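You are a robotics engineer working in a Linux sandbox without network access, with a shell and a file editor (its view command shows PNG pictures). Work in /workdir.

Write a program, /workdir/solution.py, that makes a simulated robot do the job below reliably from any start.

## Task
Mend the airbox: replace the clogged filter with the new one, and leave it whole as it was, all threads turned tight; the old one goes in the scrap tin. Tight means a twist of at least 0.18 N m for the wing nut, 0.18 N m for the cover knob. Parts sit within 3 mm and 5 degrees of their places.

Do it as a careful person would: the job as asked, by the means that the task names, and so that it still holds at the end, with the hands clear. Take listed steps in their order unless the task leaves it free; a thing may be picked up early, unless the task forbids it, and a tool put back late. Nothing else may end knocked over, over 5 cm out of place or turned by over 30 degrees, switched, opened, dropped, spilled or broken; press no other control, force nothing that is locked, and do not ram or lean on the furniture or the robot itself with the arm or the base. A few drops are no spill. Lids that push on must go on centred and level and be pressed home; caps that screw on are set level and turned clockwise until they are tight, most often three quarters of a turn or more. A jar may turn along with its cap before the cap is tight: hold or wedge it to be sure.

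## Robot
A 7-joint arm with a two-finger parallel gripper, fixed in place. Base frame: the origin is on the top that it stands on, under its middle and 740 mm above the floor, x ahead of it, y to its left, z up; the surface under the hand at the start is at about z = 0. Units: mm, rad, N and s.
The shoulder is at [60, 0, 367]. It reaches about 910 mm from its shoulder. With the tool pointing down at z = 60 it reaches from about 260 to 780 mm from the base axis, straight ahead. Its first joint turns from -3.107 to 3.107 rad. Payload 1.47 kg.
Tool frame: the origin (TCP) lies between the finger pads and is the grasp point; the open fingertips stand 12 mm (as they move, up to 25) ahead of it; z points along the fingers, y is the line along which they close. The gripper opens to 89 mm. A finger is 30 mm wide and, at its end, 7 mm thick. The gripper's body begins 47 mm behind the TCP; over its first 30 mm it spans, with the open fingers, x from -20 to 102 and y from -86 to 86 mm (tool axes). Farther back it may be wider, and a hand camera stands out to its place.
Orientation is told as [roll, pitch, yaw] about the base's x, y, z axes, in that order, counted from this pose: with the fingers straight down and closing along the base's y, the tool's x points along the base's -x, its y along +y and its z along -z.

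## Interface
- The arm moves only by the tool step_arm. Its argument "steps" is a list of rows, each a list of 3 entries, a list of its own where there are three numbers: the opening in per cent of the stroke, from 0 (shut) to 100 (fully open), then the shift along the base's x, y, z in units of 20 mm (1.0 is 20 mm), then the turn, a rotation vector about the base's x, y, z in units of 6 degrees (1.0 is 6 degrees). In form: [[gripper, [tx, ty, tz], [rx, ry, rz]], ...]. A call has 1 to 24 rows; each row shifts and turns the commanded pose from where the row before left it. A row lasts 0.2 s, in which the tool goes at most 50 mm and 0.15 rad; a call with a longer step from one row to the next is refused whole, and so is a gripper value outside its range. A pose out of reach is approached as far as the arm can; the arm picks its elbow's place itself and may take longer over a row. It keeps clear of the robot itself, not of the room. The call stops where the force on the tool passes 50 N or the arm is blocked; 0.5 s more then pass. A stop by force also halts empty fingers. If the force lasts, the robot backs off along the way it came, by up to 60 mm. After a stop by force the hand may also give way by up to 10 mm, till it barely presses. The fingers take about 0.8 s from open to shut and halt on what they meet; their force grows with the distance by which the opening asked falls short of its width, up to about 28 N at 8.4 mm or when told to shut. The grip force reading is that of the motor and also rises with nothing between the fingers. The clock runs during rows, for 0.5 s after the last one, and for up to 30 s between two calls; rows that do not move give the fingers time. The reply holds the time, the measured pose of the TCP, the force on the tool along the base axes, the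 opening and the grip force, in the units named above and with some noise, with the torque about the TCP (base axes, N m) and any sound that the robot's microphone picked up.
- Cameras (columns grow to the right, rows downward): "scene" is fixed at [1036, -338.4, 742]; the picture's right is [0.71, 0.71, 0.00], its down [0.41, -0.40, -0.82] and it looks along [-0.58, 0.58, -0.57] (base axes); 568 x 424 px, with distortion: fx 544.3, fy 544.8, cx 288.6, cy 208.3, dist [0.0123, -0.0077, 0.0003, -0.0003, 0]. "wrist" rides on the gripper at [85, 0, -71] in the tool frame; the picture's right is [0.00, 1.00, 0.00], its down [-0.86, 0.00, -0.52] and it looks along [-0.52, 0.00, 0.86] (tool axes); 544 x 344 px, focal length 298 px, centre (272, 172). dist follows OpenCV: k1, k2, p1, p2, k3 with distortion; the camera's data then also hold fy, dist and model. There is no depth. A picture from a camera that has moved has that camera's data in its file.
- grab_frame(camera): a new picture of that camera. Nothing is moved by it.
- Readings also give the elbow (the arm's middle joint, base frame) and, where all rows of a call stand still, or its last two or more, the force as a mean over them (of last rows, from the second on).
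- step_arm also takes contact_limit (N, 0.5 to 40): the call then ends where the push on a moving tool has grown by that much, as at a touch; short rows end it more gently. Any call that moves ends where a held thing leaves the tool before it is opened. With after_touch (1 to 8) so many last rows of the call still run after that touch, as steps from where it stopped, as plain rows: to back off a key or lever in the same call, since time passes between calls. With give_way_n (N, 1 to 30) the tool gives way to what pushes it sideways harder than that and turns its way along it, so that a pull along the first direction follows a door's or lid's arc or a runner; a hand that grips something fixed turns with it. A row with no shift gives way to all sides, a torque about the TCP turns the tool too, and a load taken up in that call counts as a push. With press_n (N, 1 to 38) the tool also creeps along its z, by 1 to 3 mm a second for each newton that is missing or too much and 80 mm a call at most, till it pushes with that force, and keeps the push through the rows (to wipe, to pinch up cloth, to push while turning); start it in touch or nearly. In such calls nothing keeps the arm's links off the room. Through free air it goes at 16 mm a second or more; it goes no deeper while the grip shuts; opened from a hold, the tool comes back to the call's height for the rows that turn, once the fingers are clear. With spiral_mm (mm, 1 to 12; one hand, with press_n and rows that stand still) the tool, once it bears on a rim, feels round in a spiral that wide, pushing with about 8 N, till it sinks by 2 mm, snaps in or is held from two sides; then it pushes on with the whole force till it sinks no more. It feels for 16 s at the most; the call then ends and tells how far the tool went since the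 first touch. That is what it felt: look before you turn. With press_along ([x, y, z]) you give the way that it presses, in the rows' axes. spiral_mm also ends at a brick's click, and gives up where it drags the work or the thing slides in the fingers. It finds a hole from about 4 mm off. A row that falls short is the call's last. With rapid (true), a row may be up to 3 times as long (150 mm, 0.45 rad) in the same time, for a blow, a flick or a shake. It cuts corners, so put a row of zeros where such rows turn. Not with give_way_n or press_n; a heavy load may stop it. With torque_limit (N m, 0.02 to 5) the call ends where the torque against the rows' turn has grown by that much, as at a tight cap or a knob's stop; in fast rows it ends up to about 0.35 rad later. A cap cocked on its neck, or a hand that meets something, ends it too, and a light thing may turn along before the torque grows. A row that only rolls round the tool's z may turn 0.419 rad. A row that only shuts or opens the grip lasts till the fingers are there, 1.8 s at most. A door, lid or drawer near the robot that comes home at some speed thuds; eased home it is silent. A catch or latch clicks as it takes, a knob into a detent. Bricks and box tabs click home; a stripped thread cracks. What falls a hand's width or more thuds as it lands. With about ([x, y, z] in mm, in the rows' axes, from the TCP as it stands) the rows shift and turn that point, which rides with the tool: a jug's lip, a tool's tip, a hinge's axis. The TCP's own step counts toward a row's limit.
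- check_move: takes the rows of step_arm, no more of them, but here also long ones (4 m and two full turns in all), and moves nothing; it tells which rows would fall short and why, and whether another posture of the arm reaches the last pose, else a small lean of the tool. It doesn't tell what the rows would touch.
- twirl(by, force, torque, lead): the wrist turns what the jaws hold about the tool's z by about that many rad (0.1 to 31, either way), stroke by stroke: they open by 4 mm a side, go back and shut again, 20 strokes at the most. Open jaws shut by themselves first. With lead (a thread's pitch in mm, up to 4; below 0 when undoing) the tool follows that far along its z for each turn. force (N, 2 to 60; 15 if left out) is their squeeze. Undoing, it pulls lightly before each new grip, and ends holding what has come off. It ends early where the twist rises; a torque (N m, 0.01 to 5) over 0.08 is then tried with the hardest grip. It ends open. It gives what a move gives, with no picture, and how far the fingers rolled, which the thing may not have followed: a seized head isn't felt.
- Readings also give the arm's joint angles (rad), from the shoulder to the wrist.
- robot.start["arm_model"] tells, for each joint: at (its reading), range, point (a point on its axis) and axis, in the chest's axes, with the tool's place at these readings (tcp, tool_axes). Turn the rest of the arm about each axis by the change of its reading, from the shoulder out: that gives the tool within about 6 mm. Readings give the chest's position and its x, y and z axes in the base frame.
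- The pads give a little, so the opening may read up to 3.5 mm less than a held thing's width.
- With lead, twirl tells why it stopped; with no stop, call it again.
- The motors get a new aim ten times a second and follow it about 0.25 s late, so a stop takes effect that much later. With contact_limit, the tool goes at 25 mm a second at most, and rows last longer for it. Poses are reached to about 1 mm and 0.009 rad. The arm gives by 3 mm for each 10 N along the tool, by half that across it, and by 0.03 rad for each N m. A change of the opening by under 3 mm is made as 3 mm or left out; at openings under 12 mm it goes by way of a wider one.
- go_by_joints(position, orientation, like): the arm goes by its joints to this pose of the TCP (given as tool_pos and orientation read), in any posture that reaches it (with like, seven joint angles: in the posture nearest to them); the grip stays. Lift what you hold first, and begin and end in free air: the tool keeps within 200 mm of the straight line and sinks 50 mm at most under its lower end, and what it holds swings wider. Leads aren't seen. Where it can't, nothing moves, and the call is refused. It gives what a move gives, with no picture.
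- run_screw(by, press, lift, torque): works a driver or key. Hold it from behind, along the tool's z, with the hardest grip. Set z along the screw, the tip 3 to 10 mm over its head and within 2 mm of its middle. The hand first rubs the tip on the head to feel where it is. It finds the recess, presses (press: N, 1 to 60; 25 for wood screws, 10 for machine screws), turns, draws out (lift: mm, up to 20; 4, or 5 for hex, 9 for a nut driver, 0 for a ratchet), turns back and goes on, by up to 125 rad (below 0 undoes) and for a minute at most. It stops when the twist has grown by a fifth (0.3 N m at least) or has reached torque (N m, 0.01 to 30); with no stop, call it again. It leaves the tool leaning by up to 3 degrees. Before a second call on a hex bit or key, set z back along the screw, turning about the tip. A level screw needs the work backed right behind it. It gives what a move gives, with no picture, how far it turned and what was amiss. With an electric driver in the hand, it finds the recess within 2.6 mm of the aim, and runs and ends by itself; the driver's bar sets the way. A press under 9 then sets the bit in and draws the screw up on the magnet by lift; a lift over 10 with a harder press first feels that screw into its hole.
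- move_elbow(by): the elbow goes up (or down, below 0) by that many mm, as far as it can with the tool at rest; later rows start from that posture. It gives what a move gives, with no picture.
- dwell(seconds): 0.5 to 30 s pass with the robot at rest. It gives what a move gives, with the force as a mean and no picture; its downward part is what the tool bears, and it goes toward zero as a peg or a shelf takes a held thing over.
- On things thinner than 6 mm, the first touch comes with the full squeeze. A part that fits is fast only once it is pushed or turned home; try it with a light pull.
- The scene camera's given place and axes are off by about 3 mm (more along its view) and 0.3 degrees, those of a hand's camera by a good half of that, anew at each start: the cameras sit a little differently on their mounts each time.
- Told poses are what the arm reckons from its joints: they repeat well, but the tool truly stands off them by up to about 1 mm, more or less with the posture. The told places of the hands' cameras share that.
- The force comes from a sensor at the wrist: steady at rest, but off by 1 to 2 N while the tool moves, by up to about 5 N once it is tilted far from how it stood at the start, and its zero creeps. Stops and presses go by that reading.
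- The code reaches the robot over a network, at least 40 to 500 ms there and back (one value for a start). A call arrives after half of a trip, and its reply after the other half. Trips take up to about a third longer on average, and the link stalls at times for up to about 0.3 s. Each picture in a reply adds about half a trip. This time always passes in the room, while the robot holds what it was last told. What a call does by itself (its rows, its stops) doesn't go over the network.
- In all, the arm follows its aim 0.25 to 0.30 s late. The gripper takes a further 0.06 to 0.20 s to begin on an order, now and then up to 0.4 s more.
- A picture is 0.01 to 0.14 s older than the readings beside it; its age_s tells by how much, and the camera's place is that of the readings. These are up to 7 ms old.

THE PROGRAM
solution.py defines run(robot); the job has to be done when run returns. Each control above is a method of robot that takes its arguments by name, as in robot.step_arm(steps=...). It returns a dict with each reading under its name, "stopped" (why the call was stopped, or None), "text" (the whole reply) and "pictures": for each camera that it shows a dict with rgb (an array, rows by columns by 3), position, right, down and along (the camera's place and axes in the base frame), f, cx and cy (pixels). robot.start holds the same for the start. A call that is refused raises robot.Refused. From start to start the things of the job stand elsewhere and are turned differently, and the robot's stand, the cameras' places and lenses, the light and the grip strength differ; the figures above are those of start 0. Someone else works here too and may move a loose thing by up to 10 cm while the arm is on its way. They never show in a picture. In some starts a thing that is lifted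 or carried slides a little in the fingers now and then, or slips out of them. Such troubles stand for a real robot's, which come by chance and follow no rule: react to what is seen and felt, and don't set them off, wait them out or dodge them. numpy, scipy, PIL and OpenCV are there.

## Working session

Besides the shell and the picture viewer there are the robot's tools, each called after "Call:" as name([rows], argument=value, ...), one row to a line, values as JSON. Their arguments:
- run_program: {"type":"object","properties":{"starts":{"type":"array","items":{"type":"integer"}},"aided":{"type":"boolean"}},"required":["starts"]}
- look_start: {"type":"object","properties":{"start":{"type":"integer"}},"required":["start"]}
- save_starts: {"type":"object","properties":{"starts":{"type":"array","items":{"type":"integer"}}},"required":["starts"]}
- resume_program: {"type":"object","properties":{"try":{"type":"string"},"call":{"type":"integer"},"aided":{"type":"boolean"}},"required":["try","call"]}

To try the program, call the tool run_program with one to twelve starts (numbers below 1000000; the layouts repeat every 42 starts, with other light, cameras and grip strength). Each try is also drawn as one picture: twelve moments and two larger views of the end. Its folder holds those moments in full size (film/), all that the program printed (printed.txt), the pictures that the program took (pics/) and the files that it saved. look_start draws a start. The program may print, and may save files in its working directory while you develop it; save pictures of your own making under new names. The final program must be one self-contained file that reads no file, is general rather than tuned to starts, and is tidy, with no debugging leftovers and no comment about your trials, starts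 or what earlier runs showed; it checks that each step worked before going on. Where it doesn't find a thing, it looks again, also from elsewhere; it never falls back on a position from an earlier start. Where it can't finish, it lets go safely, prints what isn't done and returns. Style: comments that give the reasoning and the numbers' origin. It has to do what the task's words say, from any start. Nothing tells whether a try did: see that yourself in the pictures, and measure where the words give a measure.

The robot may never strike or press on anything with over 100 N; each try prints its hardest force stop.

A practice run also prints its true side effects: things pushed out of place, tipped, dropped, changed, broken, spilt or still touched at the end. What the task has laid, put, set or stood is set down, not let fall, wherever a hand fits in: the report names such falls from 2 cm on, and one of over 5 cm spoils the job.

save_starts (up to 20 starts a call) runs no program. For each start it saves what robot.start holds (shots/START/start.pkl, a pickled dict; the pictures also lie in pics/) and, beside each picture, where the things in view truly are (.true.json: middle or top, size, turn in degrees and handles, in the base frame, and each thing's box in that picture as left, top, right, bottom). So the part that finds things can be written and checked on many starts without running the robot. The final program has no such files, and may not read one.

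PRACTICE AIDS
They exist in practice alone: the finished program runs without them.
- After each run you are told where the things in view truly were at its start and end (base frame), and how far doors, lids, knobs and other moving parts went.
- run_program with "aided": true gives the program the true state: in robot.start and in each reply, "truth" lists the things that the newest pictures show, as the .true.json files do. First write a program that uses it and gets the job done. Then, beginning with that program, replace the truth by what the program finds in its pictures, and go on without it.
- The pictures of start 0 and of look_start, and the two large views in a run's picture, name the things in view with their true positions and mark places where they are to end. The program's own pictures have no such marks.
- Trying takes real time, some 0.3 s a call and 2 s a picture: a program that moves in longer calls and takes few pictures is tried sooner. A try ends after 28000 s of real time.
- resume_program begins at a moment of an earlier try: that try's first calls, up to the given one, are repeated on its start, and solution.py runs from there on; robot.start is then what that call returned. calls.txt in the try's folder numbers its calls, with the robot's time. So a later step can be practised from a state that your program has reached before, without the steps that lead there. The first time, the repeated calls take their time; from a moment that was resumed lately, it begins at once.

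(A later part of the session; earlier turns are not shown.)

```bash
cd /workdir && cat src/60_job*
```

```text
# ---------------------------------------------------------------- the job

STACK = (KNOB, COVER, SEAL, NUT, LID)
CARRY = STUD_TOP + 18  # height of a carried part's underside; it may slide down by some mm
# The upright hand's body would meet the stud while it holds a filter; these pitches clear it by 5 mm.
WALL_GRIPS = [Grip(side, pitch) for side in (-1, 1) for pitch in (-0.54, 0.58)]
THREAD_START = {KNOB: 175, NUT: 135.5}  # height of the underside where the thread takes
# A stroke brings the same shape back between the fingers: five of six lobes, or the other wing.
STROKE_ANGLE = {KNOB: 5 * PI / 3, NUT: PI}
LEAD = 1 / (2 * PI)  # mm for each rad
TIGHT = 0.3  # N m: the 0.18 asked, and more than the 0.08 by which a reading scatters


class Job(Scout):
    def __init__(self, robot):
        super().__init__(robot)
        self.loose = {NEW_FILTER}  # the parts that stand on the bench; the others are on the airbox
        self.held = None  # (part, grip)
        self.wings = 0.0  # yaw of the nut, once it is tight again

    # ---- taking and setting down

    def sight(self, part):
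        """Find a loose part anew, as it may have been moved."""
        blocks = self.room.blocks
        try:
            xy = self.search_part(part, self.viewpoints(blocks[part.name].xy))
        except Setback:
            self.loose.remove(part)
            raise
        blocks[part.name] = blocks[part.name]._replace(xy=xy)
        return xy

    def grasp(self, part, pose, grip=UPRIGHT):
        """Go to a part and close on it."""
        arm = self.arm
        self.travel(pose)
        arm.open_to(part.opening)
        arm.move(pose.at_height(pose.tcp[2] + 32), step=30)
        if part in self.loose:
            # A last look from close by, which is also the most exact one.
            xy, view = self.room.blocks[part.name].xy, self.look()
            plan = Plan(xy, part.radius + 30, 1)
            seen, score = plan.best(part_scores(view, plan, part) * (plan.distance(xy) < 12))
            if score < 0.3:
                raise Setback(f"the {part.name} has been moved")
            pose = pose._replace(tcp=pose.tcp + at(centre_of(view, part, seen, 0)[0] - xy, 0))
            arm.move(pose.at_height(pose.tcp[2] + 32))
        # On the airbox a part may sit higher than it should, by as much as the filter's spigot.
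        if arm.feel(pose.tcp[2]) and arm.tcp[2] > pose.tcp[2] + (2 if part in self.loose else 16):
            self.release(part)
            raise Setback(f"the fingers do not pass over the {part.name}")
        arm.open_to(0)
        # The pads give up to 3.5 mm, and the seal gives too.
        if not -4 < arm.width - part.width < 2.5:
            self.release(part)
            if part not in self.loose:
                self.miss(part, self.axis)
            raise Setback(f"the {part.name} was missed")
        self.held = part, grip

    def miss(self, part, xy):
        """Note that a part has to be looked for on the bench, beginning at xy."""
        self.loose.add(part)
        self.room.blocks[part.name] = Block(xy, part.radius, part.height)

    def lift(self):
        """Raise the held part to carrying height; along the stud with care, in case it catches."""
        arm, (part, _) = self.arm, self.held
        if gap(arm.tcp, self.axis) > 60:
            arm.move(arm.pose.at_height(CARRY + part.hold), step=30)
        elif arm.pose.tcp[2] < CARRY + part.hold - 2 and arm.feel(CARRY + part.hold, limit=15):
            raise Trouble(f"the {part.name} catches on something")

    def carry(self, pose):
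        self.lift()
        self.travel(pose, self.arm.pose.tcp[2])

    def release(self, part):
        self.held = None
        self.arm.open_to(part.opening)
        self.arm.move(self.arm.pose.at_height(self.arm.pose.tcp[2] + 35), step=20)

    def set_down(self, pose):
        """Carry the held part to a pose, and lower it until it stands."""
        arm, (part, _) = self.arm, self.held
        self.carry(pose)
        rest = pose.tcp[2]
        arm.move(pose.at_height(rest + 55), step=30)
        touched = arm.feel(rest + 8) or arm.feel(rest - 8, step=1.5, limit=3)
        # A part that has slid in the fingers lands early, but not by as much as the tin's rim is high.
        if not touched or arm.tcp[2] > rest + 17:
            raise Setback(f"the {part.name} cannot be set down")
        self.release(part)

    def park(self):
        """Set the held part on its spot on the bench."""
        part, grip = self.held
        if part.name not in self.room.blocks:
            self.room.reserve(part)
        poses = grip.poses(self.room.blocks[part.name].xy, part.hold)
        self.set_down(self.best_pose(poses, part.opening, [part.name]))
        self.loose.add(part)

    def slide_on(self, pose):
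        """Carry the held part over the stud, and lower it until the hand is at a pose."""
        arm, rest = self.arm, pose.tcp[2]
        self.carry(pose)
        for spirals in (1, 1, 0):
            if not arm.feel(rest + 5, step=3):
                arm.feel(rest - 4, step=1.5, limit=3)
            if arm.tcp[2] > rest + 1.5 and spirals:
                arm.spiral()
            if arm.tcp[2] < rest + 1.5:
                return
        raise Setback(f"the {self.held[0].name} does not go on")

    # ---- threads

    def unscrew(self, part):
        """Turn a part off its thread, stroke by stroke; ends with it held."""
        arm, stroke = self.arm, STROKE_ANGLE[part]
        poses = UPRIGHT.poses(self.axis, part.seat + part.hold, *((self.wings_on_stud(), PI) if part is NUT else ()))
        pose = min(poses, key=lambda p: abs(yaw_for(self.axis, p.yaw) - stroke / 2))
        self.grasp(part, pose)
        for n in range(round(12 * 2 * PI / stroke)):
            arm.roll(stroke)
            # A light pull tells whether the thread still holds.
            if not arm.feel(arm.pose.tcp[2] + 9, step=1.5, limit=7):
                return
            self.regrip(part, pose, min(part.seat + (n + 1) * stroke * LEAD, THREAD_START[part]))
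        raise Trouble(f"the {part.name} does not come off")

    def regrip(self, part, pose, underside):
        """Let go, turn back to the start of a stroke, and close again where the part has got to."""
        arm = self.arm
        arm.open_to(part.opening)
        arm.roll(pose.yaw - arm.pose.yaw)
        arm.move(pose.at_height(underside + part.hold))
        arm.open_to(0)

    def screw_on(self, part, pose):
        """Turn the held part, which rests on the start of its thread, until it is tight."""
        arm, stroke = self.arm, STROKE_ANGLE[part]
        for n in range(round(12 * 2 * PI / stroke)):
            end = pose.yaw - stroke
            while arm.pose.yaw > end + 0.02:
                if arm.roll(end - arm.pose.yaw, torque_limit=0.22) and self.tighten():
                    return
            self.regrip(part, pose, max(THREAD_START[part] - (n + 1) * stroke * LEAD, part.seat))
        raise Trouble(f"the {part.name} does not get tight")

    def tighten(self):
        """After a stop by torque, go on in steps of about 0.06 N m; True once two readings show it tight."""
        readings = []
        for _ in range(14):
            self.arm.roll(-0.05)
            readings.append(self.arm.reading["wrist_torque"][2])
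            if sum(torque > TIGHT for torque in readings) == 2:
                return True
            if len(readings) > 5 and max(readings[-3:]) < 0.1:
                break
        return False

    # ---- the parts on the stud

    def pick_up(self, part):
        """Take one of the stack's parts from the bench or from the stud."""
        if part in self.loose:
            xy = self.sight(part)
            across = (math.radians(np.argmax(wing_scores(self.look_at(xy), xy, 0))), PI) if part is NUT else ()
            self.grasp(part, self.best_pose(UPRIGHT.poses(xy, part.hold, *across), part.opening, [part.name]))
        elif part in THREAD_START:
            self.unscrew(part)
        else:
            # The seal sits between the nut's wings, so the fingers go either side of those.
            across = (self.wings_on_stud(), PI) if part is SEAL else ()
            poses = UPRIGHT.poses(self.axis, part.seat + part.hold, *across)
            self.grasp(part, self.best_pose(poses, part.opening, ["airbox"]))

    def take_off(self, part):
        self.pick_up(part)
        self.park()

    def put_on(self, part):
        self.pick_up(part)
        z = THREAD_START.get(part, part.seat) + part.hold
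        if part in THREAD_START:
            pose = Pose(at(self.axis, z), yaw_for(self.axis, -STROKE_ANGLE[part] / 2))
        else:
            poses = UPRIGHT.poses(self.axis, z, *((self.wings, PI) if part is SEAL else ()))
            pose = self.best_pose(poses, part.opening, ["airbox"])
        self.slide_on(pose)
        if part in THREAD_START:
            self.screw_on(part, pose)
        self.leave_on_airbox(part)
        if part is NUT:
            self.wings = self.wings_on_stud()

    def leave_on_airbox(self, part):
        self.loose.discard(part)
        self.room.blocks.pop(part.name, None)
        self.release(part)

    # ---- the filters

    def pick_up_filter(self, part, xy, floor, name):
        """Take a filter with a grip that also suits the named place where it is to go; returns the pose there."""
        source = (self.sight(part), 0, part.name) if part in self.loose else (self.axis, part.seat, "airbox")
        top = CARRY + part.hold

        def options(grip, xy, floor, name):
            return [(min(self.room.merit(p, part.opening, [name]) for p in (pose, pose.at_height(top))), pose)
                    for pose in grip.poses(xy, floor + part.hold, period=0.3)]

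        # The tighter end decides; then come more room at both ends, and little turning.
        plans = [(min(m, n) + 0.05 * (m + n) - 2 * abs(a.yaw - b.yaw), grip, a, b)
                 for grip in WALL_GRIPS
                 for (m, a), (n, b) in product(options(grip, *source), options(grip, xy, floor, name))]
        for _, grip, a, b in sorted(plans, key=lambda plan: -plan[0])[:200]:
            if all(ease(a.towards(b, t).at_height(top)) > 0 for t in np.linspace(0, 1, 9)):
                self.grasp(part, a, grip)
                return b
        raise Trouble(f"no way is found to carry the {part.name}")

    def scrap(self, part):
        blocks = self.room.blocks
        tin = blocks["tin"] = self.search_tin(self.viewpoints(blocks["tin"].xy))
        pose = self.pick_up_filter(part, tin.xy, TIN_FLOOR, "tin")
        # Set 5 mm off the middle, so that the outer finger has room inside the tin.
        self.set_down(pose._replace(tcp=pose.tcp - at(5 * self.held[1].side * unit(pose.yaw + PI / 2), 0)))
        view, plan = self.look_at(tin.xy), Plan(tin.xy, 130, 1.5)
        xy, score = plan.best(part_scores(view, plan, part, TIN_FLOOR))
        fit, seen = find_tin([view], Plan(tin.xy, 180, 2), empty=False)
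        if score < 0.2 or fit < 0.4 or seen.distance(xy) > 5 - part.radius:
            self.miss(part, tin.xy)
            raise Setback(f"the {part.name} is not in the tin")
        blocks["tin"] = tin._replace(top=TIN_FLOOR + part.height)
        blocks.pop(part.name, None)

    def fit(self, part):
        self.slide_on(self.pick_up_filter(part, self.axis, part.seat, "airbox"))
        self.leave_on_airbox(part)

    # ---- the whole

    def steps(self):
        return ([(f"take off the {part.name}", self.take_off, part) for part in STACK]
                + [("put the clogged filter in the tin", self.scrap, OLD_FILTER), ("fit the new filter", self.fit, NEW_FILTER)]
                + [(f"put on the {part.name}", self.put_on, part) for part in reversed(STACK)])

    def prepare(self):
        self.survey()
        for part in sorted(STACK, key=lambda part: -part.radius):
            self.room.reserve(part)

    def attempt(self, step, part):
        """Do a step; after a setback, begin it again from wherever the part has got to."""
        for tries_left in range(5, -1, -1):
            try:
                if self.held:
                    self.park()
                return step(part)
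            except Setback as setback:
                if not tries_left:
                    raise
                print(f"Trying again with the {part.name}: {setback}.")
                if isinstance(setback, Slipped):
                    self.after_slip(part)

    def after_slip(self, part):
        """What slips out over the stud falls onto it; elsewhere it has to be looked for."""
        place, self.held = self.arm.tcp[:2], None
        self.arm.open_to(part.opening)
        if gap(place, self.axis) < (50 if part.radius == OLD_FILTER.radius else 4):
            self.loose.discard(part)
        else:
            self.miss(part, place)

    def withdraw(self):
        """Set down whatever is still held, and take the hand clear."""
        arm = self.arm
        if self.held:
            with suppress(Setback, Trouble):
                self.park()
        if self.held:
            with suppress(Slipped):
                arm.feel(self.held[0].hold)
            self.release(self.held[0])
        arm.move(arm.pose.at_height(max(arm.pose.tcp[2], ABOVE_ALL)))


def run(robot):
    job = Job(robot)
    to_do = job.steps()
    try:
        job.prepare()
        while to_do:
            job.attempt(*to_do[0][1:])
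            to_do.pop(0)
        print("The airbox is mended, and the clogged filter is in the tin.")
    except (Setback, Trouble, robot.Refused) as trouble:
        print(f"Giving up: {trouble}. Not done: {', '.join(name for name, _, _ in to_do)}.")
    with suppress(Setback, Trouble, robot.Refused):
        job.withdraw()
```

```bash
cd /workdir && cat src/40_room* src/50_scout*
```

```text
# ---------------------------------------------------------------- free space

def outside(a, b):
    """Distance from a corner, given the distances beyond its two faces; below 0 inside."""
    return np.hypot(np.maximum(a, 0), np.maximum(b, 0)) + np.minimum(np.maximum(a, b), 0)


class Block(namedtuple("Block", "xy radius top half yaw", defaults=((0, 0), 0.0))):
    """An upright block with rounded corners; with no half sides it is a cylinder."""

    def distance(self, points):
        offset = points[..., :2] - self.xy
        return outside(abs(offset @ unit(self.yaw)) - self.half[0],
                       abs(offset @ unit(self.yaw + PI / 2)) - self.half[1]) - self.radius


STAND = Block((0, 40), 0, 100, (140, 185))  # the plate that the robot stands on, taken generously
BENCH_RADIUS = 430  # farther from the airbox, wooden walls cannot be told from the bench


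def hand_balls(width):
    """The hand as balls (x, y, z, radius) in the tool's axes, from the robot's description."""
    balls = [(80, 0, -75, 28), (0, 0, -110, 48), (0, 0, -175, 55), (0, 0, -247, 65)]
    for side in (-1, 1):
        balls += [(x, side * (width / 2 + 3), finger_reach(width) - 6, 6) for x in (-9, 9)]
        balls += [(0, side * (width / 2 + 20), -22, 20), (0, side * 55, -75, 32)]
    return np.array(balls, float)


def bare_bench(view):
    """A map of the pixels that show bare bench: wide, wood-coloured patches with no sharp edge."""
    tone = cv2.GaussianBlur(view.tone, (0, 0), 1)
    slope = np.hypot(cv2.Sobel(tone, cv2.CV_32F, 1, 0), cv2.Sobel(tone, cv2.CV_32F, 0, 1)) / 8
    # The grain changes by up to half as much from pixel to pixel.
    smooth = (slope < [0.05, 0.025, 0.04]).all(axis=2)
    red, green, blue = tone.transpose(2, 0, 1)
    # Sheen makes wood nearly as pale as paper; so a patch is judged by its median as well.
    maybe = smooth & (view.clear > 0) & (red > -1.1) & (abs(green) < 0.28) & (abs(blue + 0.1) < 0.48)
    count, labels, stats, _ = cv2.connectedComponentsWithStats(
        cv2.morphologyEx(maybe.astype(np.uint8), cv2.MORPH_OPEN, np.ones((5, 5))), connectivity=4)
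    bare = np.zeros(labels.shape, np.uint8)
    for i in range(1, count):
        if stats[i, cv2.CC_STAT_AREA] > 1500 and np.median(blue[labels == i]) < 0.17:
            bare[labels == i] = 1
    # Growing by two pixels gives back what the edges' blur took, and closes specks.
    return cv2.dilate(bare, np.ones((5, 5))).astype(np.float32)


class Room:
    """What is in the way: known things as blocks, and all else that was not seen to be bare bench."""

    def __init__(self, axis, views, blocks):
        self.axis, self.plan = axis, Plan(axis, BENCH_RADIUS + 120, 4)
        self.blocks = {"stand": STAND, **blocks}
        free = np.zeros(self.plan.x.shape, bool)
        for view in views:
            bare, seen = view.sample(self.plan.points(0), bare_bench(view))
            free |= seen & (bare > 0.9)
        # Known things may go away, so their places count as bench, shadows included.
        for block in blocks.values():
            free |= block.distance(self.plan.points(0)) < 30
        far = self.plan.distance(axis) > BENCH_RADIUS
        # Of other things only the outline is known. Narrow ones are taken to be low, and those
        # over 45 mm across to be as tall as the leaflet, but for the stand's deep shadow.
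        other = ~free & ~far & (STAND.distance(self.plan.points(0)) > 75)
        disc = cv2.getStructuringElement(cv2.MORPH_ELLIPSE, (11, 11))
        wide = cv2.morphologyEx(other.astype(np.uint8), cv2.MORPH_OPEN, disc) > 0
        self.unknown = [(self.distance_map(~free), 25), (self.distance_map(wide | far), 270)]

    def distance_map(self, taken):
        outside, inside = (cv2.distanceTransform(m.astype(np.uint8), cv2.DIST_L2, 5) for m in (~taken, taken))
        return (outside - inside) * self.plan.step

    def clearance(self, points, ignore=()):
        """Distance of points from the nearest thing."""
        cell = np.round((points[..., :2] - self.plan.centre) / self.plan.step).astype(int) + self.plan.n
        cell = np.clip(cell, 0, 2 * self.plan.n)
        things = [(side[cell[..., 1], cell[..., 0]], top) for side, top in self.unknown]
        things += [(b.distance(points), b.top) for name, b in self.blocks.items() if name not in ignore]
        return np.min([outside(side, points[..., 2] - top) for side, top in things], axis=0)

    def hand_clearance(self, pose, width, ignore=()):
        balls = hand_balls(width)
        centres = pose.tcp[..., None, :] + balls[:, :3] @ pose.axes.T
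        return (self.clearance(centres, ignore) - balls[:, 3]).min(axis=-1)

    def merit(self, pose, width, ignore=()):
        """How good a pose is, as mm of room for hand and forearm; 35 is as good as any."""
        _, wrist, ahead = posture(pose)
        arm = self.clearance(wrist - np.outer([0, 70, 140], ahead)).min() - 55
        return min(self.hand_clearance(pose, width, ignore), arm, 70 * ease(pose) - 20, 35)

    def reserve(self, part):
        """Choose the spot where a part is to wait, and keep it."""
        spots = Plan(self.axis, BENCH_RADIUS, 10).points(0).reshape(-1, 3)
        floor = self.clearance(spots, [part.name]) - part.radius
        spots, floor = spots[floor > 5], floor[floor > 5]
        hand = np.sort([self.hand_clearance(Pose(spots + [0, 0, part.hold], yaw), part.opening, [part.name])
                        for yaw in np.arange(12) * PI / 6], axis=0)[-5]
        # On the way there the hand, 90 mm to a side, must pass the leaflet.
        way = np.min([self.clearance(at(self.axis, 200) + t * (spots - at(self.axis, 0)), ["airbox"])
                      for t in (0.4, 0.6, 0.8, 1)], axis=0) - 90
        radii = np.arange(250, 801, 10)
        easy = [min(ease(Pose(at(SHOULDER[:2] + [r, 0], z + part.hold), -PI)) for z in (0, STUD_TOP + 15))
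                for r in radii]
        easy = np.interp(np.linalg.norm(spots[:, :2] - SHOULDER[:2], axis=1), radii, easy, -1, -1)
        swing = LEFT_LIMIT - np.arctan2(spots[:, 1], spots[:, 0] - SHOULDER[0])
        room = np.min([floor, 1.5 * hand, 3 * way, 90 * easy - 15, 150 * swing], axis=0)
        if not (room > 0).any():
            raise Trouble(f"there is no room on the bench for the {part.name}")
        # Room counts up to 45 mm; beyond that, a short way is better.
        score = room.clip(max=45) - 0.04 * np.linalg.norm(spots[:, :2] - self.axis, axis=1)
        self.blocks[part.name] = Block(spots[np.argmax(score), :2], part.radius, part.height)


# ---------------------------------------------------------------- moving about and looking

TRAVEL_Z = 240  # empty fingers pass 25 mm over the closed airbox
ABOVE_ALL = 300  # and here over the leaflet, which is 265 mm high
FOUND = 0.45  # of a score of 1; other things with a hole stay under this once they are marked down


class Grip(namedtuple("Grip", "side pitch")):
    """A way to hold a part: by its middle, or a filter by its wall, which is at 43.3 mm to one side."""

    def pose(self, xy, z, yaw):
        # The pads' patch of contact, 9.5 mm ahead of the TCP, is to lie at the wall's mid line.
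        offset = 9.5 * math.sin(self.pitch) * unit(yaw) + self.side * 43.3 * unit(yaw + PI / 2)
        return Pose(at(xy + offset, z), yaw, self.pitch)

    def poses(self, xy, z, yaw=0.0, period=PI / 12):
        """All poses within the wrist's range whose yaw is `yaw` and a whole number of periods."""
        middle = yaw_for(xy, 0)
        count = int(PI / period) + 1
        yaws = middle + wrap(yaw - middle, period) + period * np.arange(-count, count + 1)
        return [self.pose(xy, z, y) for y in yaws if abs(y - middle) < 2.8]


UPRIGHT = Grip(0, 0.0)


def within_reach(xy, far=650):
    """The nearest place over which the upright hand can turn freely, high up."""
    way = xy - SHOULDER[:2]
    return SHOULDER[:2] + way * np.clip(np.linalg.norm(way), 320, far) / np.linalg.norm(way)


class Scout:
    """Takes the hand's camera about the room, and finds things with it."""

    def __init__(self, robot):
        self.scene, self.arm = View(robot.start["pictures"]["scene"]), Arm(robot)
        self.mount, self.wood = np.zeros(6), None
        self.axis = self.room = None

    def travel(self, pose, z=TRAVEL_Z):
        """Go up, and across until over a pose."""
        arm = self.arm
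        if arm.pose.tcp[2] < z - 2:
            arm.move(arm.pose.at_height(z))
        if not pose.pitch and abs(arm.pose.pitch) < 0.02:
            turn = yaw_for(arm.pose.tcp, yaw_for(pose.tcp, pose.yaw)) - arm.pose.yaw
            if abs(turn) > 0.8:
                arm.roll(turn)
                arm.tidy_elbow()
        arm.fly(pose.at_height(z))

    def best_pose(self, poses, width, ignore):
        """The pose with most room, also for the way down to it; of equals, the least turn from here."""
        def score(pose):
            merit = min(self.room.merit(p, width, ignore) for p in (pose, pose.at_height(TRAVEL_Z)))
            return merit - 2 * abs(pose.yaw - self.arm.pose.yaw)
        return max(poses, key=score)

    def look(self):
        """A picture from the hand, after a row of rest, since it may be 0.14 s older than its pose."""
        arm = self.arm
        arm.rest()
        picture = arm.robot.grab_frame(camera="wrist")["pictures"]["wrist"]
        return View(picture, self.mount, (arm.tcp, arm.axes, arm.width), self.wood)

    def look_at(self, xy):
        """A picture of a place from travelling height; the camera sees little behind itself."""
        centre = within_reach(xy)
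        poses = [p for p in UPRIGHT.poses(centre, TRAVEL_Z) if (xy - centre) @ unit(p.yaw) > -30]
        self.travel(self.best_pose(poses, 89, []))
        self.arm.open_to(89)
        return self.look()

    def look_round(self, xy, z):
        """Four pictures from over a place, a quarter turn apart."""
        arm = self.arm
        way = math.copysign(1, arm.reading["joint angles"][6])
        self.travel(Pose(at(xy, z), yaw_for(xy, way * 0.75 * PI)), max(z, ABOVE_ALL))
        arm.move(arm.pose.at_height(z))
        views = [self.look()]
        for _ in range(3):
            arm.roll(way * PI / 2)
            views.append(self.look())
        return views

    def viewpoints(self, xy):
        """Ever wider looks for something that should be at xy: (views, the patch to search)."""
        if self.room:
            yield [self.look_at(xy)], (xy, 190)
        for centre in [xy] + [self.axis + 150 * unit(k * PI / 2) for k in range(4)]:
            yield self.look_round(within_reach(centre), ABOVE_ALL), (centre, 340)

    def survey(self):
        """Find the airbox, then the new filter, the tin and the free bench around it."""
        self.arm.open_to(89)
        for guess in self.airbox_guesses():
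            high = self.look_round(within_reach(guess, 600), 400)
            self.wood = wood_colour(high)
            plan = Plan(guess, 120, 4)
            guess, score = plan.best(np.mean([airbox_scores(v.corrected(self.mount, self.wood), plan) for v in high], axis=0))
            found = score > 0.3 and calibrate(self.look_round(guess, TRAVEL_Z) + high, guess)
            if found:
                break
        else:
            raise Trouble("the airbox was not found")
        self.axis, self.mount = found
        high = [view.corrected(self.mount, self.wood) for view in high]
        first = [(high, (self.axis, BENCH_RADIUS))]
        xy = self.search_part(NEW_FILTER, chain(first, self.viewpoints(self.axis)))
        tin = self.search_tin(chain(first, self.viewpoints(self.axis)))
        self.room = Room(self.axis, high, {"airbox": Block(self.axis, 78, KNOB.seat + KNOB.height), "tin": tin,
                                           NEW_FILTER.name: Block(xy, NEW_FILTER.radius, NEW_FILTER.height)})

    def airbox_guesses(self):
        """Places that look like the airbox. The scene camera suggests where the hand's camera looks first."""
        plan = Plan(SHOULDER, 800, 10)
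        bearing = np.arctan2(plan.y, plan.x - SHOULDER[0])
        reach = (plan.distance(SHOULDER) > 250) & (abs(bearing) < LEFT_LIMIT)
        hint = (airbox_scores(self.scene, plan) + 0.01) * reach
        while hint.any():
            towards = bearing.flat[np.argmax(hint)]
            # Swing round on a circle well inside the room's walls, with the camera facing outwards.
            now = math.atan2(self.arm.tcp[1], self.arm.tcp[0] - SHOULDER[0])
            for angle in np.linspace(now, min(towards, 1.6), math.ceil(abs(towards - now) / 0.7) + 1)[1:]:
                xy = SHOULDER[:2] + 380 * unit(angle)
                self.arm.fly(Pose(at(xy, 400), yaw_for(xy, math.copysign(2.5, self.arm.reading["joint angles"][6]))))
            score = airbox_scores(self.look(), plan) * reach
            guess, best = plan.best((score + hint) * (score > 0.35))
            if best:
                yield guess
            hint *= abs(bearing - towards) > 0.4

    def search_part(self, part, looks):
        """Where a part stands on the bench, from the first of the looks that shows it."""
        for views, patch in looks:
            plan = Plan(*patch, 1 if part.radius < 50 else 1.5)
            score = np.max([part_scores(view, plan, part) for view in views], axis=0)
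            if self.room:
                score *= np.where(self.room.clearance(plan.points(0), [part.name]) > 0, 1, 0.6)
            xy, best = plan.best(score)
            if best > FOUND:
                return xy
        raise Setback(f"the {part.name} was not found")

    @staticmethod
    def search_tin(looks):
        for views, patch in looks:
            score, tin = find_tin(views, Plan(*patch, 2))
            if score > 0.55:
                return tin
        raise Trouble("the scrap tin was not found")

    def wings_on_stud(self):
        """The yaw of the nut's wings, from two sides, as the seal and the stud may hide one."""
        pose = self.best_pose(UPRIGHT.poses(self.axis, STUD_TOP + 33), 89, ["airbox"])
        self.travel(pose)
        self.arm.open_to(89)
        self.arm.move(pose)
        scores = wing_scores(self.look(), self.axis, NUT.seat)
        self.arm.roll(math.copysign(PI / 2, self.arm.reading["joint angles"][6]))
        return math.radians(np.argmax(scores + wing_scores(self.look(), self.axis, NUT.seat)))
```

```bash
cd /workdir && cat src/20_view* src/30_find*
```

```text
# ---------------------------------------------------------------- pictures

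def finger_reach(width):
    """How far the fingertips stand ahead of the TCP at an opening.

    The fingers swing on 55 mm links, which gives the stated 12 mm when open
    and 25 mm when nearly shut.
    """
    return math.sqrt(55 ** 2 - (width / 2 - 8.9) ** 2) - 30


class Plan:
    """A square, level patch of the room on a grid: rows run along y, columns along x."""

    def __init__(self, centre, half, step):
        self.centre, self.step = np.array(centre[:2], float), step
        self.n = int(round(half / step))
        line = np.arange(-self.n, self.n + 1) * step
        self.x, self.y = np.meshgrid(self.centre[0] + line, self.centre[1] + line)

    def points(self, z):
        return np.dstack([self.x, self.y, np.full_like(self.x, z)])

    def distance(self, xy):
        return np.hypot(self.x - xy[0], self.y - xy[1])

    def best(self, score):
        """Place and value of a map's highest cell."""
        i = np.unravel_index(np.argmax(score), score.shape)
        return np.array([self.x[i], self.y[i]]), float(score[i])

    def ring(self, radius, width):
        """Weights round a circle, adding up to 1, and the direction of each from the middle."""
        patch = Plan((0, 0), radius + 2.5 * width, self.step)
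        weights = np.exp(-0.5 * ((patch.distance((0, 0)) - radius) / width) ** 2)
        return weights / weights.sum(), np.arctan2(patch.y, patch.x)


class View:
    """One picture with its camera.

    `mount` corrects the told pose of the camera: a shift and a rotation vector,
    both in the camera's own axes. `hand` is (TCP, tool axes, opening) for the
    wrist camera, so that the fingers can be masked out. `wood` is the colour of
    the bench, if that is known.
    """

    def __init__(self, picture, mount=np.zeros(6), hand=None, wood=None):
        self.picture, self.hand, self.wood = picture, hand, wood
        self.rgb = np.asarray(picture["rgb"], np.float32)
        told = np.array([picture[k] for k in ("right", "down", "along")], float)
        self.origin = np.array(picture["position"], float) + mount[:3] @ told
        self.axes = Rotation.from_rotvec(mount[3:]).as_matrix() @ told
        self.clear = np.ones(self.rgb.shape[:2], np.float32)
        if hand is not None:
            self.mask_fingers(*hand)

    def corrected(self, mount, wood=None):
        return View(self.picture, mount, self.hand, wood)

    def mask_fingers(self, tcp, axes, width):
        tip = finger_reach(width)
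        # Two boxes a side, 1.5 mm oversize: the pad, and the wider link behind it.
        for side in (-1, 1):
            for thick, front, back in ((9, tip + 1.5, -20), (16, tip - 12, -30), (44, tip - 38, -45)):
                self.mask([tcp + axes @ [x, side * y, z] for x in (-16.5, 16.5)
                           for y in (width / 2 - 1, width / 2 + thick) for z in (front, back)])

    def mask(self, corners):
        """Leave out what lies behind the convex body with these corners."""
        u, v = self.project(np.array(corners))
        hull = cv2.convexHull(np.round(np.c_[u, v]).astype(np.int32))
        cv2.fillConvexPoly(self.clear, hull, 0)

    def project(self, points):
        p = self.picture
        c = (points - self.origin) @ self.axes.T
        depth = np.maximum(c[..., 2], 1)
        x, y = np.clip(c[..., 0] / depth, -3, 3), np.clip(c[..., 1] / depth, -3, 3)
        if p.get("dist") is not None:
            k1, k2, p1, p2, k3 = p["dist"]
            rr = np.minimum(x * x + y * y, 1.5)
            k = 1 + rr * (k1 + rr * (k2 + rr * k3))
            x, y = (x * k + 2 * p1 * x * y + p2 * (rr + 2 * x * x),
                    y * k + 2 * p2 * x * y + p1 * (rr + 2 * y * y))
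        return p["cx"] - 0.5 + p["f"] * x, p["cy"] - 0.5 + p.get("fy", p["f"]) * y

    def sample(self, points, image=None):
        """The picture's (or a like-sized map's) values at a 2-D array of points, and which are seen."""
        u, v = (a.astype(np.float32) for a in self.project(points))
        values = cv2.remap(self.rgb if image is None else image, u, v, cv2.INTER_LINEAR,
                           borderMode=cv2.BORDER_REPLICATE)
        return values, cv2.remap(self.clear, u, v, cv2.INTER_LINEAR) > 0.99

    @cached_property
    def logs(self):
        """Logarithms of red and of the ratios green to red and blue to red."""
        r, g, b = np.log(cv2.GaussianBlur(self.rgb, (0, 0), 0.8) + 4).transpose(2, 0, 1)
        return np.dstack([r, g - r, b - r])

    @cached_property
    def tone(self):
        """The same, less those of bare bench, which takes out exposure and colour cast."""
        return self.logs - (wood_colour([self]) if self.wood is None else self.wood)

    @cached_property
    def shades(self):
        """Brightness, and a hue that is 0 for wood and greys, above 0 for yellow and below for red."""
        return {"light": self.tone[..., 0].copy(), "hue": self.tone[..., 1] - 0.35 * self.tone[..., 2]}


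def wood_colour(views):
    """Wood fills most of any wide view, and is the one large surface with far less blue than red."""
    pixels = np.concatenate([v.logs[v.clear > 0] for v in views])
    wood = (pixels[:, 2] < -0.5) & (abs(pixels[:, 1] + 0.38) < 0.28)
    return np.median(pixels[wood] if wood.sum() > 500 else pixels, axis=0)


# ---------------------------------------------------------------- finding things

# Seen from above, the parts are level circles: (radius, height), the hole first.
CIRCLES = {KNOB: [(3.2, 19)], COVER: [(3.5, 103), (19.7, 103)], SEAL: [(3.2, 12), (7.3, 12)],
           NUT: [(4, 12), (8.3, 12)], LID: [(4.1, 23), (60.3, 9)],
           OLD_FILTER: [(35, 46), (58, 46)], NEW_FILTER: [(35, 46), (58, 46)]}
# Shades along other circles: (radius, height, shade, a value that fails, a value that passes).
TINTS = {KNOB: [(12, 19, "light", -0.25, -0.5), (27, 0, "light", -0.9, -0.6), (9, 19, "hue", 0.25, 0.12)],
         COVER: [(12, 103, "light", -0.2, -0.45), (40, 88, "light", -0.2, -0.45)],
         SEAL: [(5.3, 12, "hue", -0.12, -0.3)],
         NUT: [(6, 12, "hue", 0.02, 0.1)],
         LID: [(40, 9, "light", -0.9, -0.6)],
         OLD_FILTER: [(46, 46, "light", -0.05, -0.25)],
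         NEW_FILTER: [(46, 46, "hue", -0.1, -0.22), (46, 46, "light", -0.75, -0.45)]}


def convolve(image, kernel):
    return cv2.filter2D(np.float32(image), -1, np.float32(kernel), borderType=cv2.BORDER_CONSTANT)


def edge_map(view, plan, z, knee=0.06):
    """The edges on a level plane as complex numbers, and which places are seen.

    An edge's direction is doubled, so that it counts whichever side is the darker.
    Edges steeper than `knee`, in tone for each mm, count about fully.
    """
    tone, seen = view.sample(plan.points(z), view.logs)
    seen = cv2.erode(np.uint8(seen), np.ones((3, 3)))
    slope = (cv2.Sobel(tone, cv2.CV_32F, 1, 0) + 1j * cv2.Sobel(tone, cv2.CV_32F, 0, 1)) / (8 * plan.step)
    edge = (slope ** 2).sum(axis=2)
    return edge * seen / (abs(edge) + knee ** 2), seen


def outline_map(edge, seen, weights, normal):
    """For each place, the share of an outline round it that lies on edges running its way."""
    along = convolve(edge.real, weights * np.cos(2 * normal)) + convolve(edge.imag, weights * np.sin(2 * normal))
    return along / np.maximum(convolve(seen, weights), 0.5)


def rim_map(view, plan, radius, z, knee=0.06):
    return outline_map(*edge_map(view, plan, z, knee), *plan.ring(radius, max(0.5, 0.7 * plan.step)))


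def tint_map(view, plan, radius, z, shade, fails, passes):
    """For each place, how well a circle round it has a shade."""
    tone, seen = view.sample(plan.points(z), view.shades[shade])
    weights, _ = plan.ring(radius, plan.step)
    return convolve(ramp(tone, fails, passes) * seen, weights) / np.maximum(convolve(seen, weights), 0.5)


def hole_map(view, plan, radius, z):
    """For each place, how much darker it is than the darkest side of a circle just outside the radius."""
    red, seen = view.sample(plan.points(z), view.shades["light"])
    weights, angle = plan.ring(radius + 2, 0.7)
    sides = [weights * np.maximum(np.cos(angle - k * PI / 3) - 0.5, 0) for k in range(6)]
    around = np.min([convolve(red, side / side.sum()) for side in sides], axis=0)
    return (around - convolve(red, plan.ring(0, radius / 2.5)[0])) * (convolve(seen, weights) > 0.99)


def part_scores(view, plan, part, floor=0):
    """How well each place fits a part that stands upright on a floor, from 0 to 1."""
    score = 1
    for radius, z in CIRCLES[part]:
        score = score * ramp(rim_map(view, plan, radius, floor + z), 0.15, 0.65)
        if radius < 5:
            score = score * ramp(hole_map(view, plan, radius, floor + z), 0.2, 0.7)
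    for radius, z, *shade in TINTS[part]:
        score = score * ramp(tint_map(view, plan, radius, floor + z, *shade), 0.3, 0.8)
    return score


def centre_of(view, part, xy, floor, reach=3):
    """The middle of a part that is within reach of xy, to a fraction of a mm, and how well it fits."""
    plan = Plan(xy, CIRCLES[part][-1][0] + reach + 3, 0.4)
    fit = np.mean([rim_map(view, plan, radius, floor + z, 0.15) for radius, z in CIRCLES[part]], axis=0)
    fit *= plan.distance(xy) < reach
    weights = np.maximum(fit - 0.9 * fit.max(), 0) + 1e-12
    return np.array([np.average(line, weights=weights) for line in (plan.x, plan.y)]), float(fit.max())


def wing_scores(view, xy, floor):
    """For each degree of yaw, how much brass lies where the nut's wings then would."""
    yaws = np.radians(np.arange(180))
    ways = np.c_[np.cos(yaws), np.sin(yaws), 0 * yaws]
    hue, seen = view.sample(np.array([at(xy, floor + z) + side * radius * ways for side in (-1, 1)
                                      for radius, z in ((12, 12), (14, 14), (16, 15), (18, 17))]), view.shades["hue"])
    brass = (ramp(hue, 0.03, 0.2) * seen).mean(axis=0)
    return np.mean([np.roll(brass, k) for k in range(-4, 5)], axis=0)


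def find_tin(views, plan, empty=True):
    """How well the scrap tin fits at best, and its block: a square rim, round a yellow label while it is empty."""
    edge, seen = (sum(maps) for maps in zip(*(edge_map(view, plan, TIN_RIM, 0.03) for view in views)))
    label = np.max([tint_map(view, plan, 10, TIN_FLOOR, "hue", 0.08, 0.2) for view in views], axis=0)
    patch, fits = Plan((0, 0), 1.5 * TIN_HALF, plan.step), []
    for yaw in np.radians(np.arange(0, 90, 2)):
        u, v = (abs(patch.points(0)[..., :2] @ unit(yaw + side)) for side in (0, PI / 2))
        # The rim is straight but for the last 15 mm of each side.
        weights = np.exp(-0.5 * ((np.maximum(u, v) - TIN_HALF) / 1.5) ** 2) * (np.minimum(u, v) < TIN_HALF - 15)
        fit = outline_map(edge, seen, weights / weights.sum(), yaw + (v > u) * PI / 2)
        xy, score = plan.best(fit * (0.5 + 0.5 * ramp(label, 0.1, 0.4)) if empty else fit)
        fits.append((score, Block(xy, 0, TIN_RIM, (TIN_HALF, TIN_HALF), yaw)))
    return max(fits, key=lambda fit: fit[0])


def airbox_scores(view, plan):
    """How well each place fits the closed airbox: a dark drum with lighter things round it."""
    red = view.shades["light"]
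    away = np.arctan2(plan.y - view.origin[1], plan.x - view.origin[0])
    steep = np.arctan2(view.origin[2] - 140, plan.distance(view.origin))

    def tone(radius, angle, z):
        return view.sample(np.dstack([plan.x + radius * np.cos(away + angle),
                                      plan.y + radius * np.sin(away + angle), z + 0 * away]), red)

    def mean(values):
        count = sum(seen for _, seen in values)
        return sum(v * seen for v, seen in values) / np.maximum(count, 0.8 * len(values))

    inside = [tone(r, a, z) for z in (80, 135) for r in (30, 60) for a in np.arange(8) * PI / 4]
    # The outline: both flanks, and the far half of the shoulder (radius 20, 50 mm from the axis).
    pairs = [[tone(70 + d, a, z) for d in (-8, 8)] for a in (-PI / 2, PI / 2) for z in (85, 105, 125)]
    for a in np.linspace(-PI / 2, PI / 2, 9):
        lean = np.arctan2(np.sin(steep), np.cos(steep) * math.cos(a))
        pairs.append([tone(50 + r * np.sin(lean), a, 137 + r * np.cos(lean)) for r in (12, 28)])
    dark = mean([(ramp(v, -0.2, -0.6), seen) for v, seen in inside])
    edge = mean([(ramp(o - i, 0.05, 0.45), si & so) for (i, si), (o, so) in pairs])
    return dark ** 2 * edge


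def calibrate(views, axis):
    """The airbox's axis and the error of the camera's mount, from the knob's socket as seen from all sides.

    The nearest views come first. The axis comes out in the arm's own reckoning, which is what
    the moves need. Returns None if the socket is not there.
    """
    (radius, height), = CIRCLES[KNOB]
    top, sightings, reach = KNOB.seat + height, [], 30
    for view in views:
        plan = Plan(axis, reach + 8, 0.5)
        xy, depth = plan.best(hole_map(view, plan, radius, top) * (plan.distance(axis) < reach))
        xy, fit = centre_of(view, KNOB, xy, KNOB.seat)
        if depth > 0.3 and fit > 0.5:
            sightings.append((view, view.project(at(xy, top))))
            axis, reach = xy, 10

    def misfit(x):
        # Each term is scaled by its scatter: 0.4 px, 2 mm and 0.003 rad for the mount, 0.5 mm in height.
        pixels = [np.subtract(view.corrected(x[:6]).project(x[6:]), seen) for view, seen in sightings]
        return np.r_[np.ravel(pixels) / 0.4, x[:3] / 2, x[3:6] / 0.003, (x[8] - top) / 0.5]

    if len(sightings) >= 4:
        fit = least_squares(misfit, np.r_[np.zeros(6), axis, top], loss="soft_l1", f_scale=2)
        if np.median(abs(fit.fun)) < 2:
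            return fit.x[6:8], fit.x[:6]
    return None
```

```bash
cd /workdir && cat dev/x_log.py dev/x_trace.py dev/lg.py dev/summ.py dev/build.py dev/x_probe.py; ls runs
```

```text
# ======== development logger
import pickle,traceback,functools
LOG=[]; TXT=open('log.txt','w'); DEPTH=[0]
def say(*a): TXT.write(' '.join(map(str,a))+'\n'); TXT.flush()
def short(r):
    skip=('clock','elbow','chest position','chest axes','joints allow','contact_force' if 'mean force' in r else 'zzz')
    t=' | '.join(l for l in r['text'].split('\n') if not l.startswith(skip))
    for a,b in (('contact_force','F'),('wrist_torque','T'),('orientation','o'),('tool_pos','p'),('mean force','mF'),('grip_force','g'),('width','w'),('joint angles','q'),(', ',','),(': ',':'),(' | ',' ')): t=t.replace(a,b)
    return t.replace("the force on the tool changed by as much as was asked; the commanded pose now lies on the row's line,as far along as the tool got",'TOUCH')
NCALL=[0]
_call=Arm.call
def _logged(self,control,**k):
    st=_call(self,control,**k); NCALL[0]+=1
    rows=k.get('steps'); d=''
    if rows: d=f"n{len(rows)} g{rows[0][0]:.0f} d{np.round(20*np.sum([r[1] for r in rows],0),1).tolist()} r{np.round(np.radians(6*np.sum([r[2] for r in rows],0)),2).tolist()}".replace(' ','',0).replace(', ',',')
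    say(f"  #{NCALL[0]} {self.reading['clock']:.0f}",control[:4],d,','.join(f'{a[:6]}={b}' for a,b in k.items() if a!='steps'),short(self.reading))
    return st
Arm.call=_logged
def snap(job,tag,cam='wrist',rest=True):
    arm=job.arm
    if rest: arm.rest(1)
    r=job.robot.grab_frame(camera=cam); NCALL[0]+=1
    e=dict(tag=tag,pic=r['pictures'][cam],tcp=arm.tcp,axes=arm.axes,width=arm.width,truth=r.get('truth',[]),clock=arm.reading['clock'],call=NCALL[0],cam=cam)
    LOG.append(e); return e
def traced(cls,*names):
    for n in names:
        def deco(f,n=n):
            @functools.wraps(f)
            def g(self,*a,**k):
                say('>'*(DEPTH[0]+1),n,*[x.name for x in a if isinstance(x,Part)],f'#{NCALL[0]}'); DEPTH[0]+=1
                try: return f(self,*a,**k)
                finally: DEPTH[0]-=1
            return g
        setattr(cls,n,deco(getattr(cls,n)))
# ======== development: log pictures (and truth when aided), without using it
TN={'cover knob':'cover knob','cover':'airbox cover','seal':'stud seal','wing nut':'wing nut','filter lid':'filter lid','new filter':'new filter','clogged filter':'clogged filter'}
STK=[]
_look=Scout.look
LAST=[{}]
def _l(self):
    v=_look(self); NCALL[0]+=1; arm=self.arm; tag='/'.join(f.name for f in traceback.extract_stack()[-7:-1] if f.name not in('g','_logged','attempt','run','_run'))
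    e=dict(tag=tag,pic=v.picture,tcp=arm.tcp,axes=arm.axes,width=arm.width,truth=LAST[0].get('truth',[]),clock=arm.reading['clock'],call=NCALL[0],cam='wrist',mount=self.mount,wood=self.wood,axis=self.axis)
    LOG.append(e); say('   PIC',len(LOG)-1,tag,*[f"{x['name']}:{np.round(x['centre']).astype(int).tolist()}y{x['yaw']:.0f}t{x['tilt']}" for x in e['truth'] if x['name'] in TN.values()]); return v
Scout.look=_l
def spy(name,fmt):
    f=globals()[name]
    def g(*a,**k):
        r=f(*a,**k); say('   =',name,fmt(r,*a)); return r
    globals()[name]=g
spy('calibrate',lambda r,*a:r and (np.round(r[0],1).tolist(),np.round(r[1],3).tolist()))
spy('find_tin',lambda r,*a:(round(r[0],2),r[1].xy.tolist()))
spy('part_scores',lambda r,v,plan,P,*a:(P.name,round(float(r.max()),2),plan.best(r)[0].round().tolist()))
spy('airbox_scores',lambda r,v,plan:(round(float(r.max()),2),plan.best(r)[0].round().tolist()))
spy('wing_scores',lambda r,*a:(round(float(r.max()),2),int(np.argmax(r))))
traced(Job,'survey','take_off','park','pick_up','put_on','scrap','fit','slide_on','screw_on','unscrew','tighten','set_down','sight','after_slip','withdraw')
_run=run; _print=print
def print(*a): say('PRINT',*a); _print(*[str(x)[:110] for x in a],f'#{NCALL[0]}')
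def run(robot):
    gf=robot.grab_frame
    def g2(**k):
        LAST[0]=gf(**k); return LAST[0]
    robot.grab_frame=g2
    try: _run(robot)
    except Exception as ex: say(traceback.format_exc()); _print('CRASH',repr(ex),[f.name for f in traceback.extract_tb(ex.__traceback__) if f.name!='g'][2:],'#',NCALL[0])
    pickle.dump(LOG,open('log.pkl','wb'))
import sys,re
# lg.py run start a b : compact log of calls a..b  (-q joints, -o orientation, -s skip calls)
run,s,a,b=sys.argv[1:5]; on=False
for l in open(f'/workdir/runs/{int(run):03d}_start{s}/log.txt').read().split('\n'):
    m=re.match(r'\s+#(\d+)',l)
    if m:
        on=int(a)<=int(m[1])<=int(b)
        if '-s' in sys.argv: continue
    if not on: continue
    if '-q' not in sys.argv: l=re.sub(r' q:\[[^]]*\]','',l)
    l=re.sub(r' (posit|orien|like)=\[[^]]*\],?|(orient|like)=\[[^]]*\],?','',l); l=re.sub(r'positi=\[[^]]*\],?','',l)
    if '-t' not in sys.argv: l=re.sub(r' T:\[[^,]*,[^,]*,([^]]*)\]',r' T\1',l)
    l=re.sub(r' mF:\[[^]]*\]| g:[\d.]+','',l) if '-t' not in sys.argv else l
    l=l.replace('-0.0,','0,').replace('[0.0,','[0,').replace(',0.0,',',0,').replace(',-0.0]',',0]').replace(',0.0]',',0]').replace(' step','').replace(' d[0,0,0]','').replace(' r[0,0,0]','')
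    l=re.sub(r'o:\[[^,]*,[^,]*,([^]]*)\]',r'o:\1',l) if '-o' not in sys.argv else l
    print(l.strip()[:300])
import sys,re,glob
# summ.py run : per start, what slide_on / screw_on did
for f in sorted(glob.glob(f'/workdir/runs/{int(sys.argv[1]):03d}_start*/log.txt'),key=lambda f:int(re.search(r'start(\d+)',f)[1])):
    T=open(f).read(); out=[]
    for m in re.finditer(r'^> (put_on|fit) (.*?) #\d+\n(.*?)(?=^> |\Z)',T,re.S|re.M):
        b=m[3]; sp=len(re.findall('spiral=',b)); s=f"{m[2].split()[-1]}"+('*'*sp)
        if 'screw_on' in b:
            b=b[b.index('screw_on'):]; turns=-sum(float(x) for x in re.findall(r' g0 d\S+ r\[\S+,(-[\d.]+)\]',b))/6.283
            t=b[b.rindex('tighten'):] if 'tighten' in b else ''; tq=[float(x) for x in re.findall(r'r\[0.0,0.0,-0.05\].*? T:\[[^,]*,[^,]*,([^]]*)\]',t)]
            z=re.findall(r'r\[0.0,0.0,-0.05\].*? p:\[[^,]*,[^,]*,([^]]*)\]',t)
            s+=f"({turns:.1f}t {b.count('tighten')}x z{z[-1] if z else ''} {tq[-2:]})"
        out.append(s)
    sc=[float(x) for x in re.findall(r"= part_scores \('[a-z ]*', ([\d.]+)",T[T.find('> take_off'):])]
    print(re.search(r'start(\d+)',f)[1],*out,'low',sorted(sc)[:2])
import glob,sys
src=''.join(open(f).read() for f in sorted(glob.glob('/workdir/src/*.py'))).rstrip()+'\n'
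open('/workdir/dev/sol.py','w').write(src)
if len(sys.argv)>1:
    if sys.argv[1]=='final': open('/workdir/solution.py','w').write(src)
    else: open('/workdir/solution.py','w').write(src+'\n\n'+''.join(open('/workdir/dev/'+f).read() for f in sys.argv[1:]))
AXIS=[170.4974218152171, 508.4038669854893]
def run(robot):
    arm=Arm.__new__(Arm); arm.robot,arm.reading=robot,robot.start; arm.grip=51; arm.adopt()
    axis=np.array(AXIS)
    for pitch,side,yaw in ((-0.42,1,-0.6),(-0.42,-1,-0.6),(-0.52,1,-0.6),(0.52,-1,-0.6)):
        g=Grip(side,pitch); p=g.pose(axis,112,yaw)
        arm.move(arm.pose.at_height(240)); arm.fly(p.at_height(240)); out=[]
        for dx,dy in ((1,0),(0,1)):
            X=-np.sign(pitch)*unit(yaw); Y=-side*unit(yaw+PI/2); d=at(dx*X+dy*Y,0)
            q=p._replace(tcp=p.tcp-at(4*X+2*Y,0)); arm.move(q.at_height(150),step=30)
            if arm.feel(112,limit=2.5): out.append(('stuck',arm.tcp[2])); continue
            arm.move(p._replace(tcp=p.tcp-4*d))
            st=arm.send([(d*0.7,np.zeros(3))]*18,contact_limit=2); arm.adopt()
            out.append((bool(st),round(float((arm.tcp-p.tcp)@d),1),np.round(np.array(arm.reading['contact_force'])@np.array([at(X,0),at(Y,0),[0,0,1]]).T,1).tolist()))
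            arm.move(q); arm.move(q.at_height(150))
        print(pitch,side,out)
003_start0
004_start0
005_start0
006_start0
007_start0
008_start0
009_start0
010_start0
011_start0
012_start0
013_start0
014_start0
015_start0
016_start0
017_start0
018_start0
019_start1
019_start10
019_start11
019_start12
019_start15
019_start20
019_start21
019_start26
019_start29
019_start4
019_start5
019_start6
020_start1
020_start11
020_start20
020_start6
021_start10
021_start12
021_start13
021_start15
021_start2
021_start20
021_start3
021_start4
021_start5
021_start7
021_start8
021_start9
022_start12
022_start15
022_start2
022_start7
023_start7
024_start7
025_start7
026_start7
027_start1
027_start10
027_start11
027_start12
027_start15
027_start2
027_start20
027_start21
027_start25
027_start27
027_start29
027_start6
```

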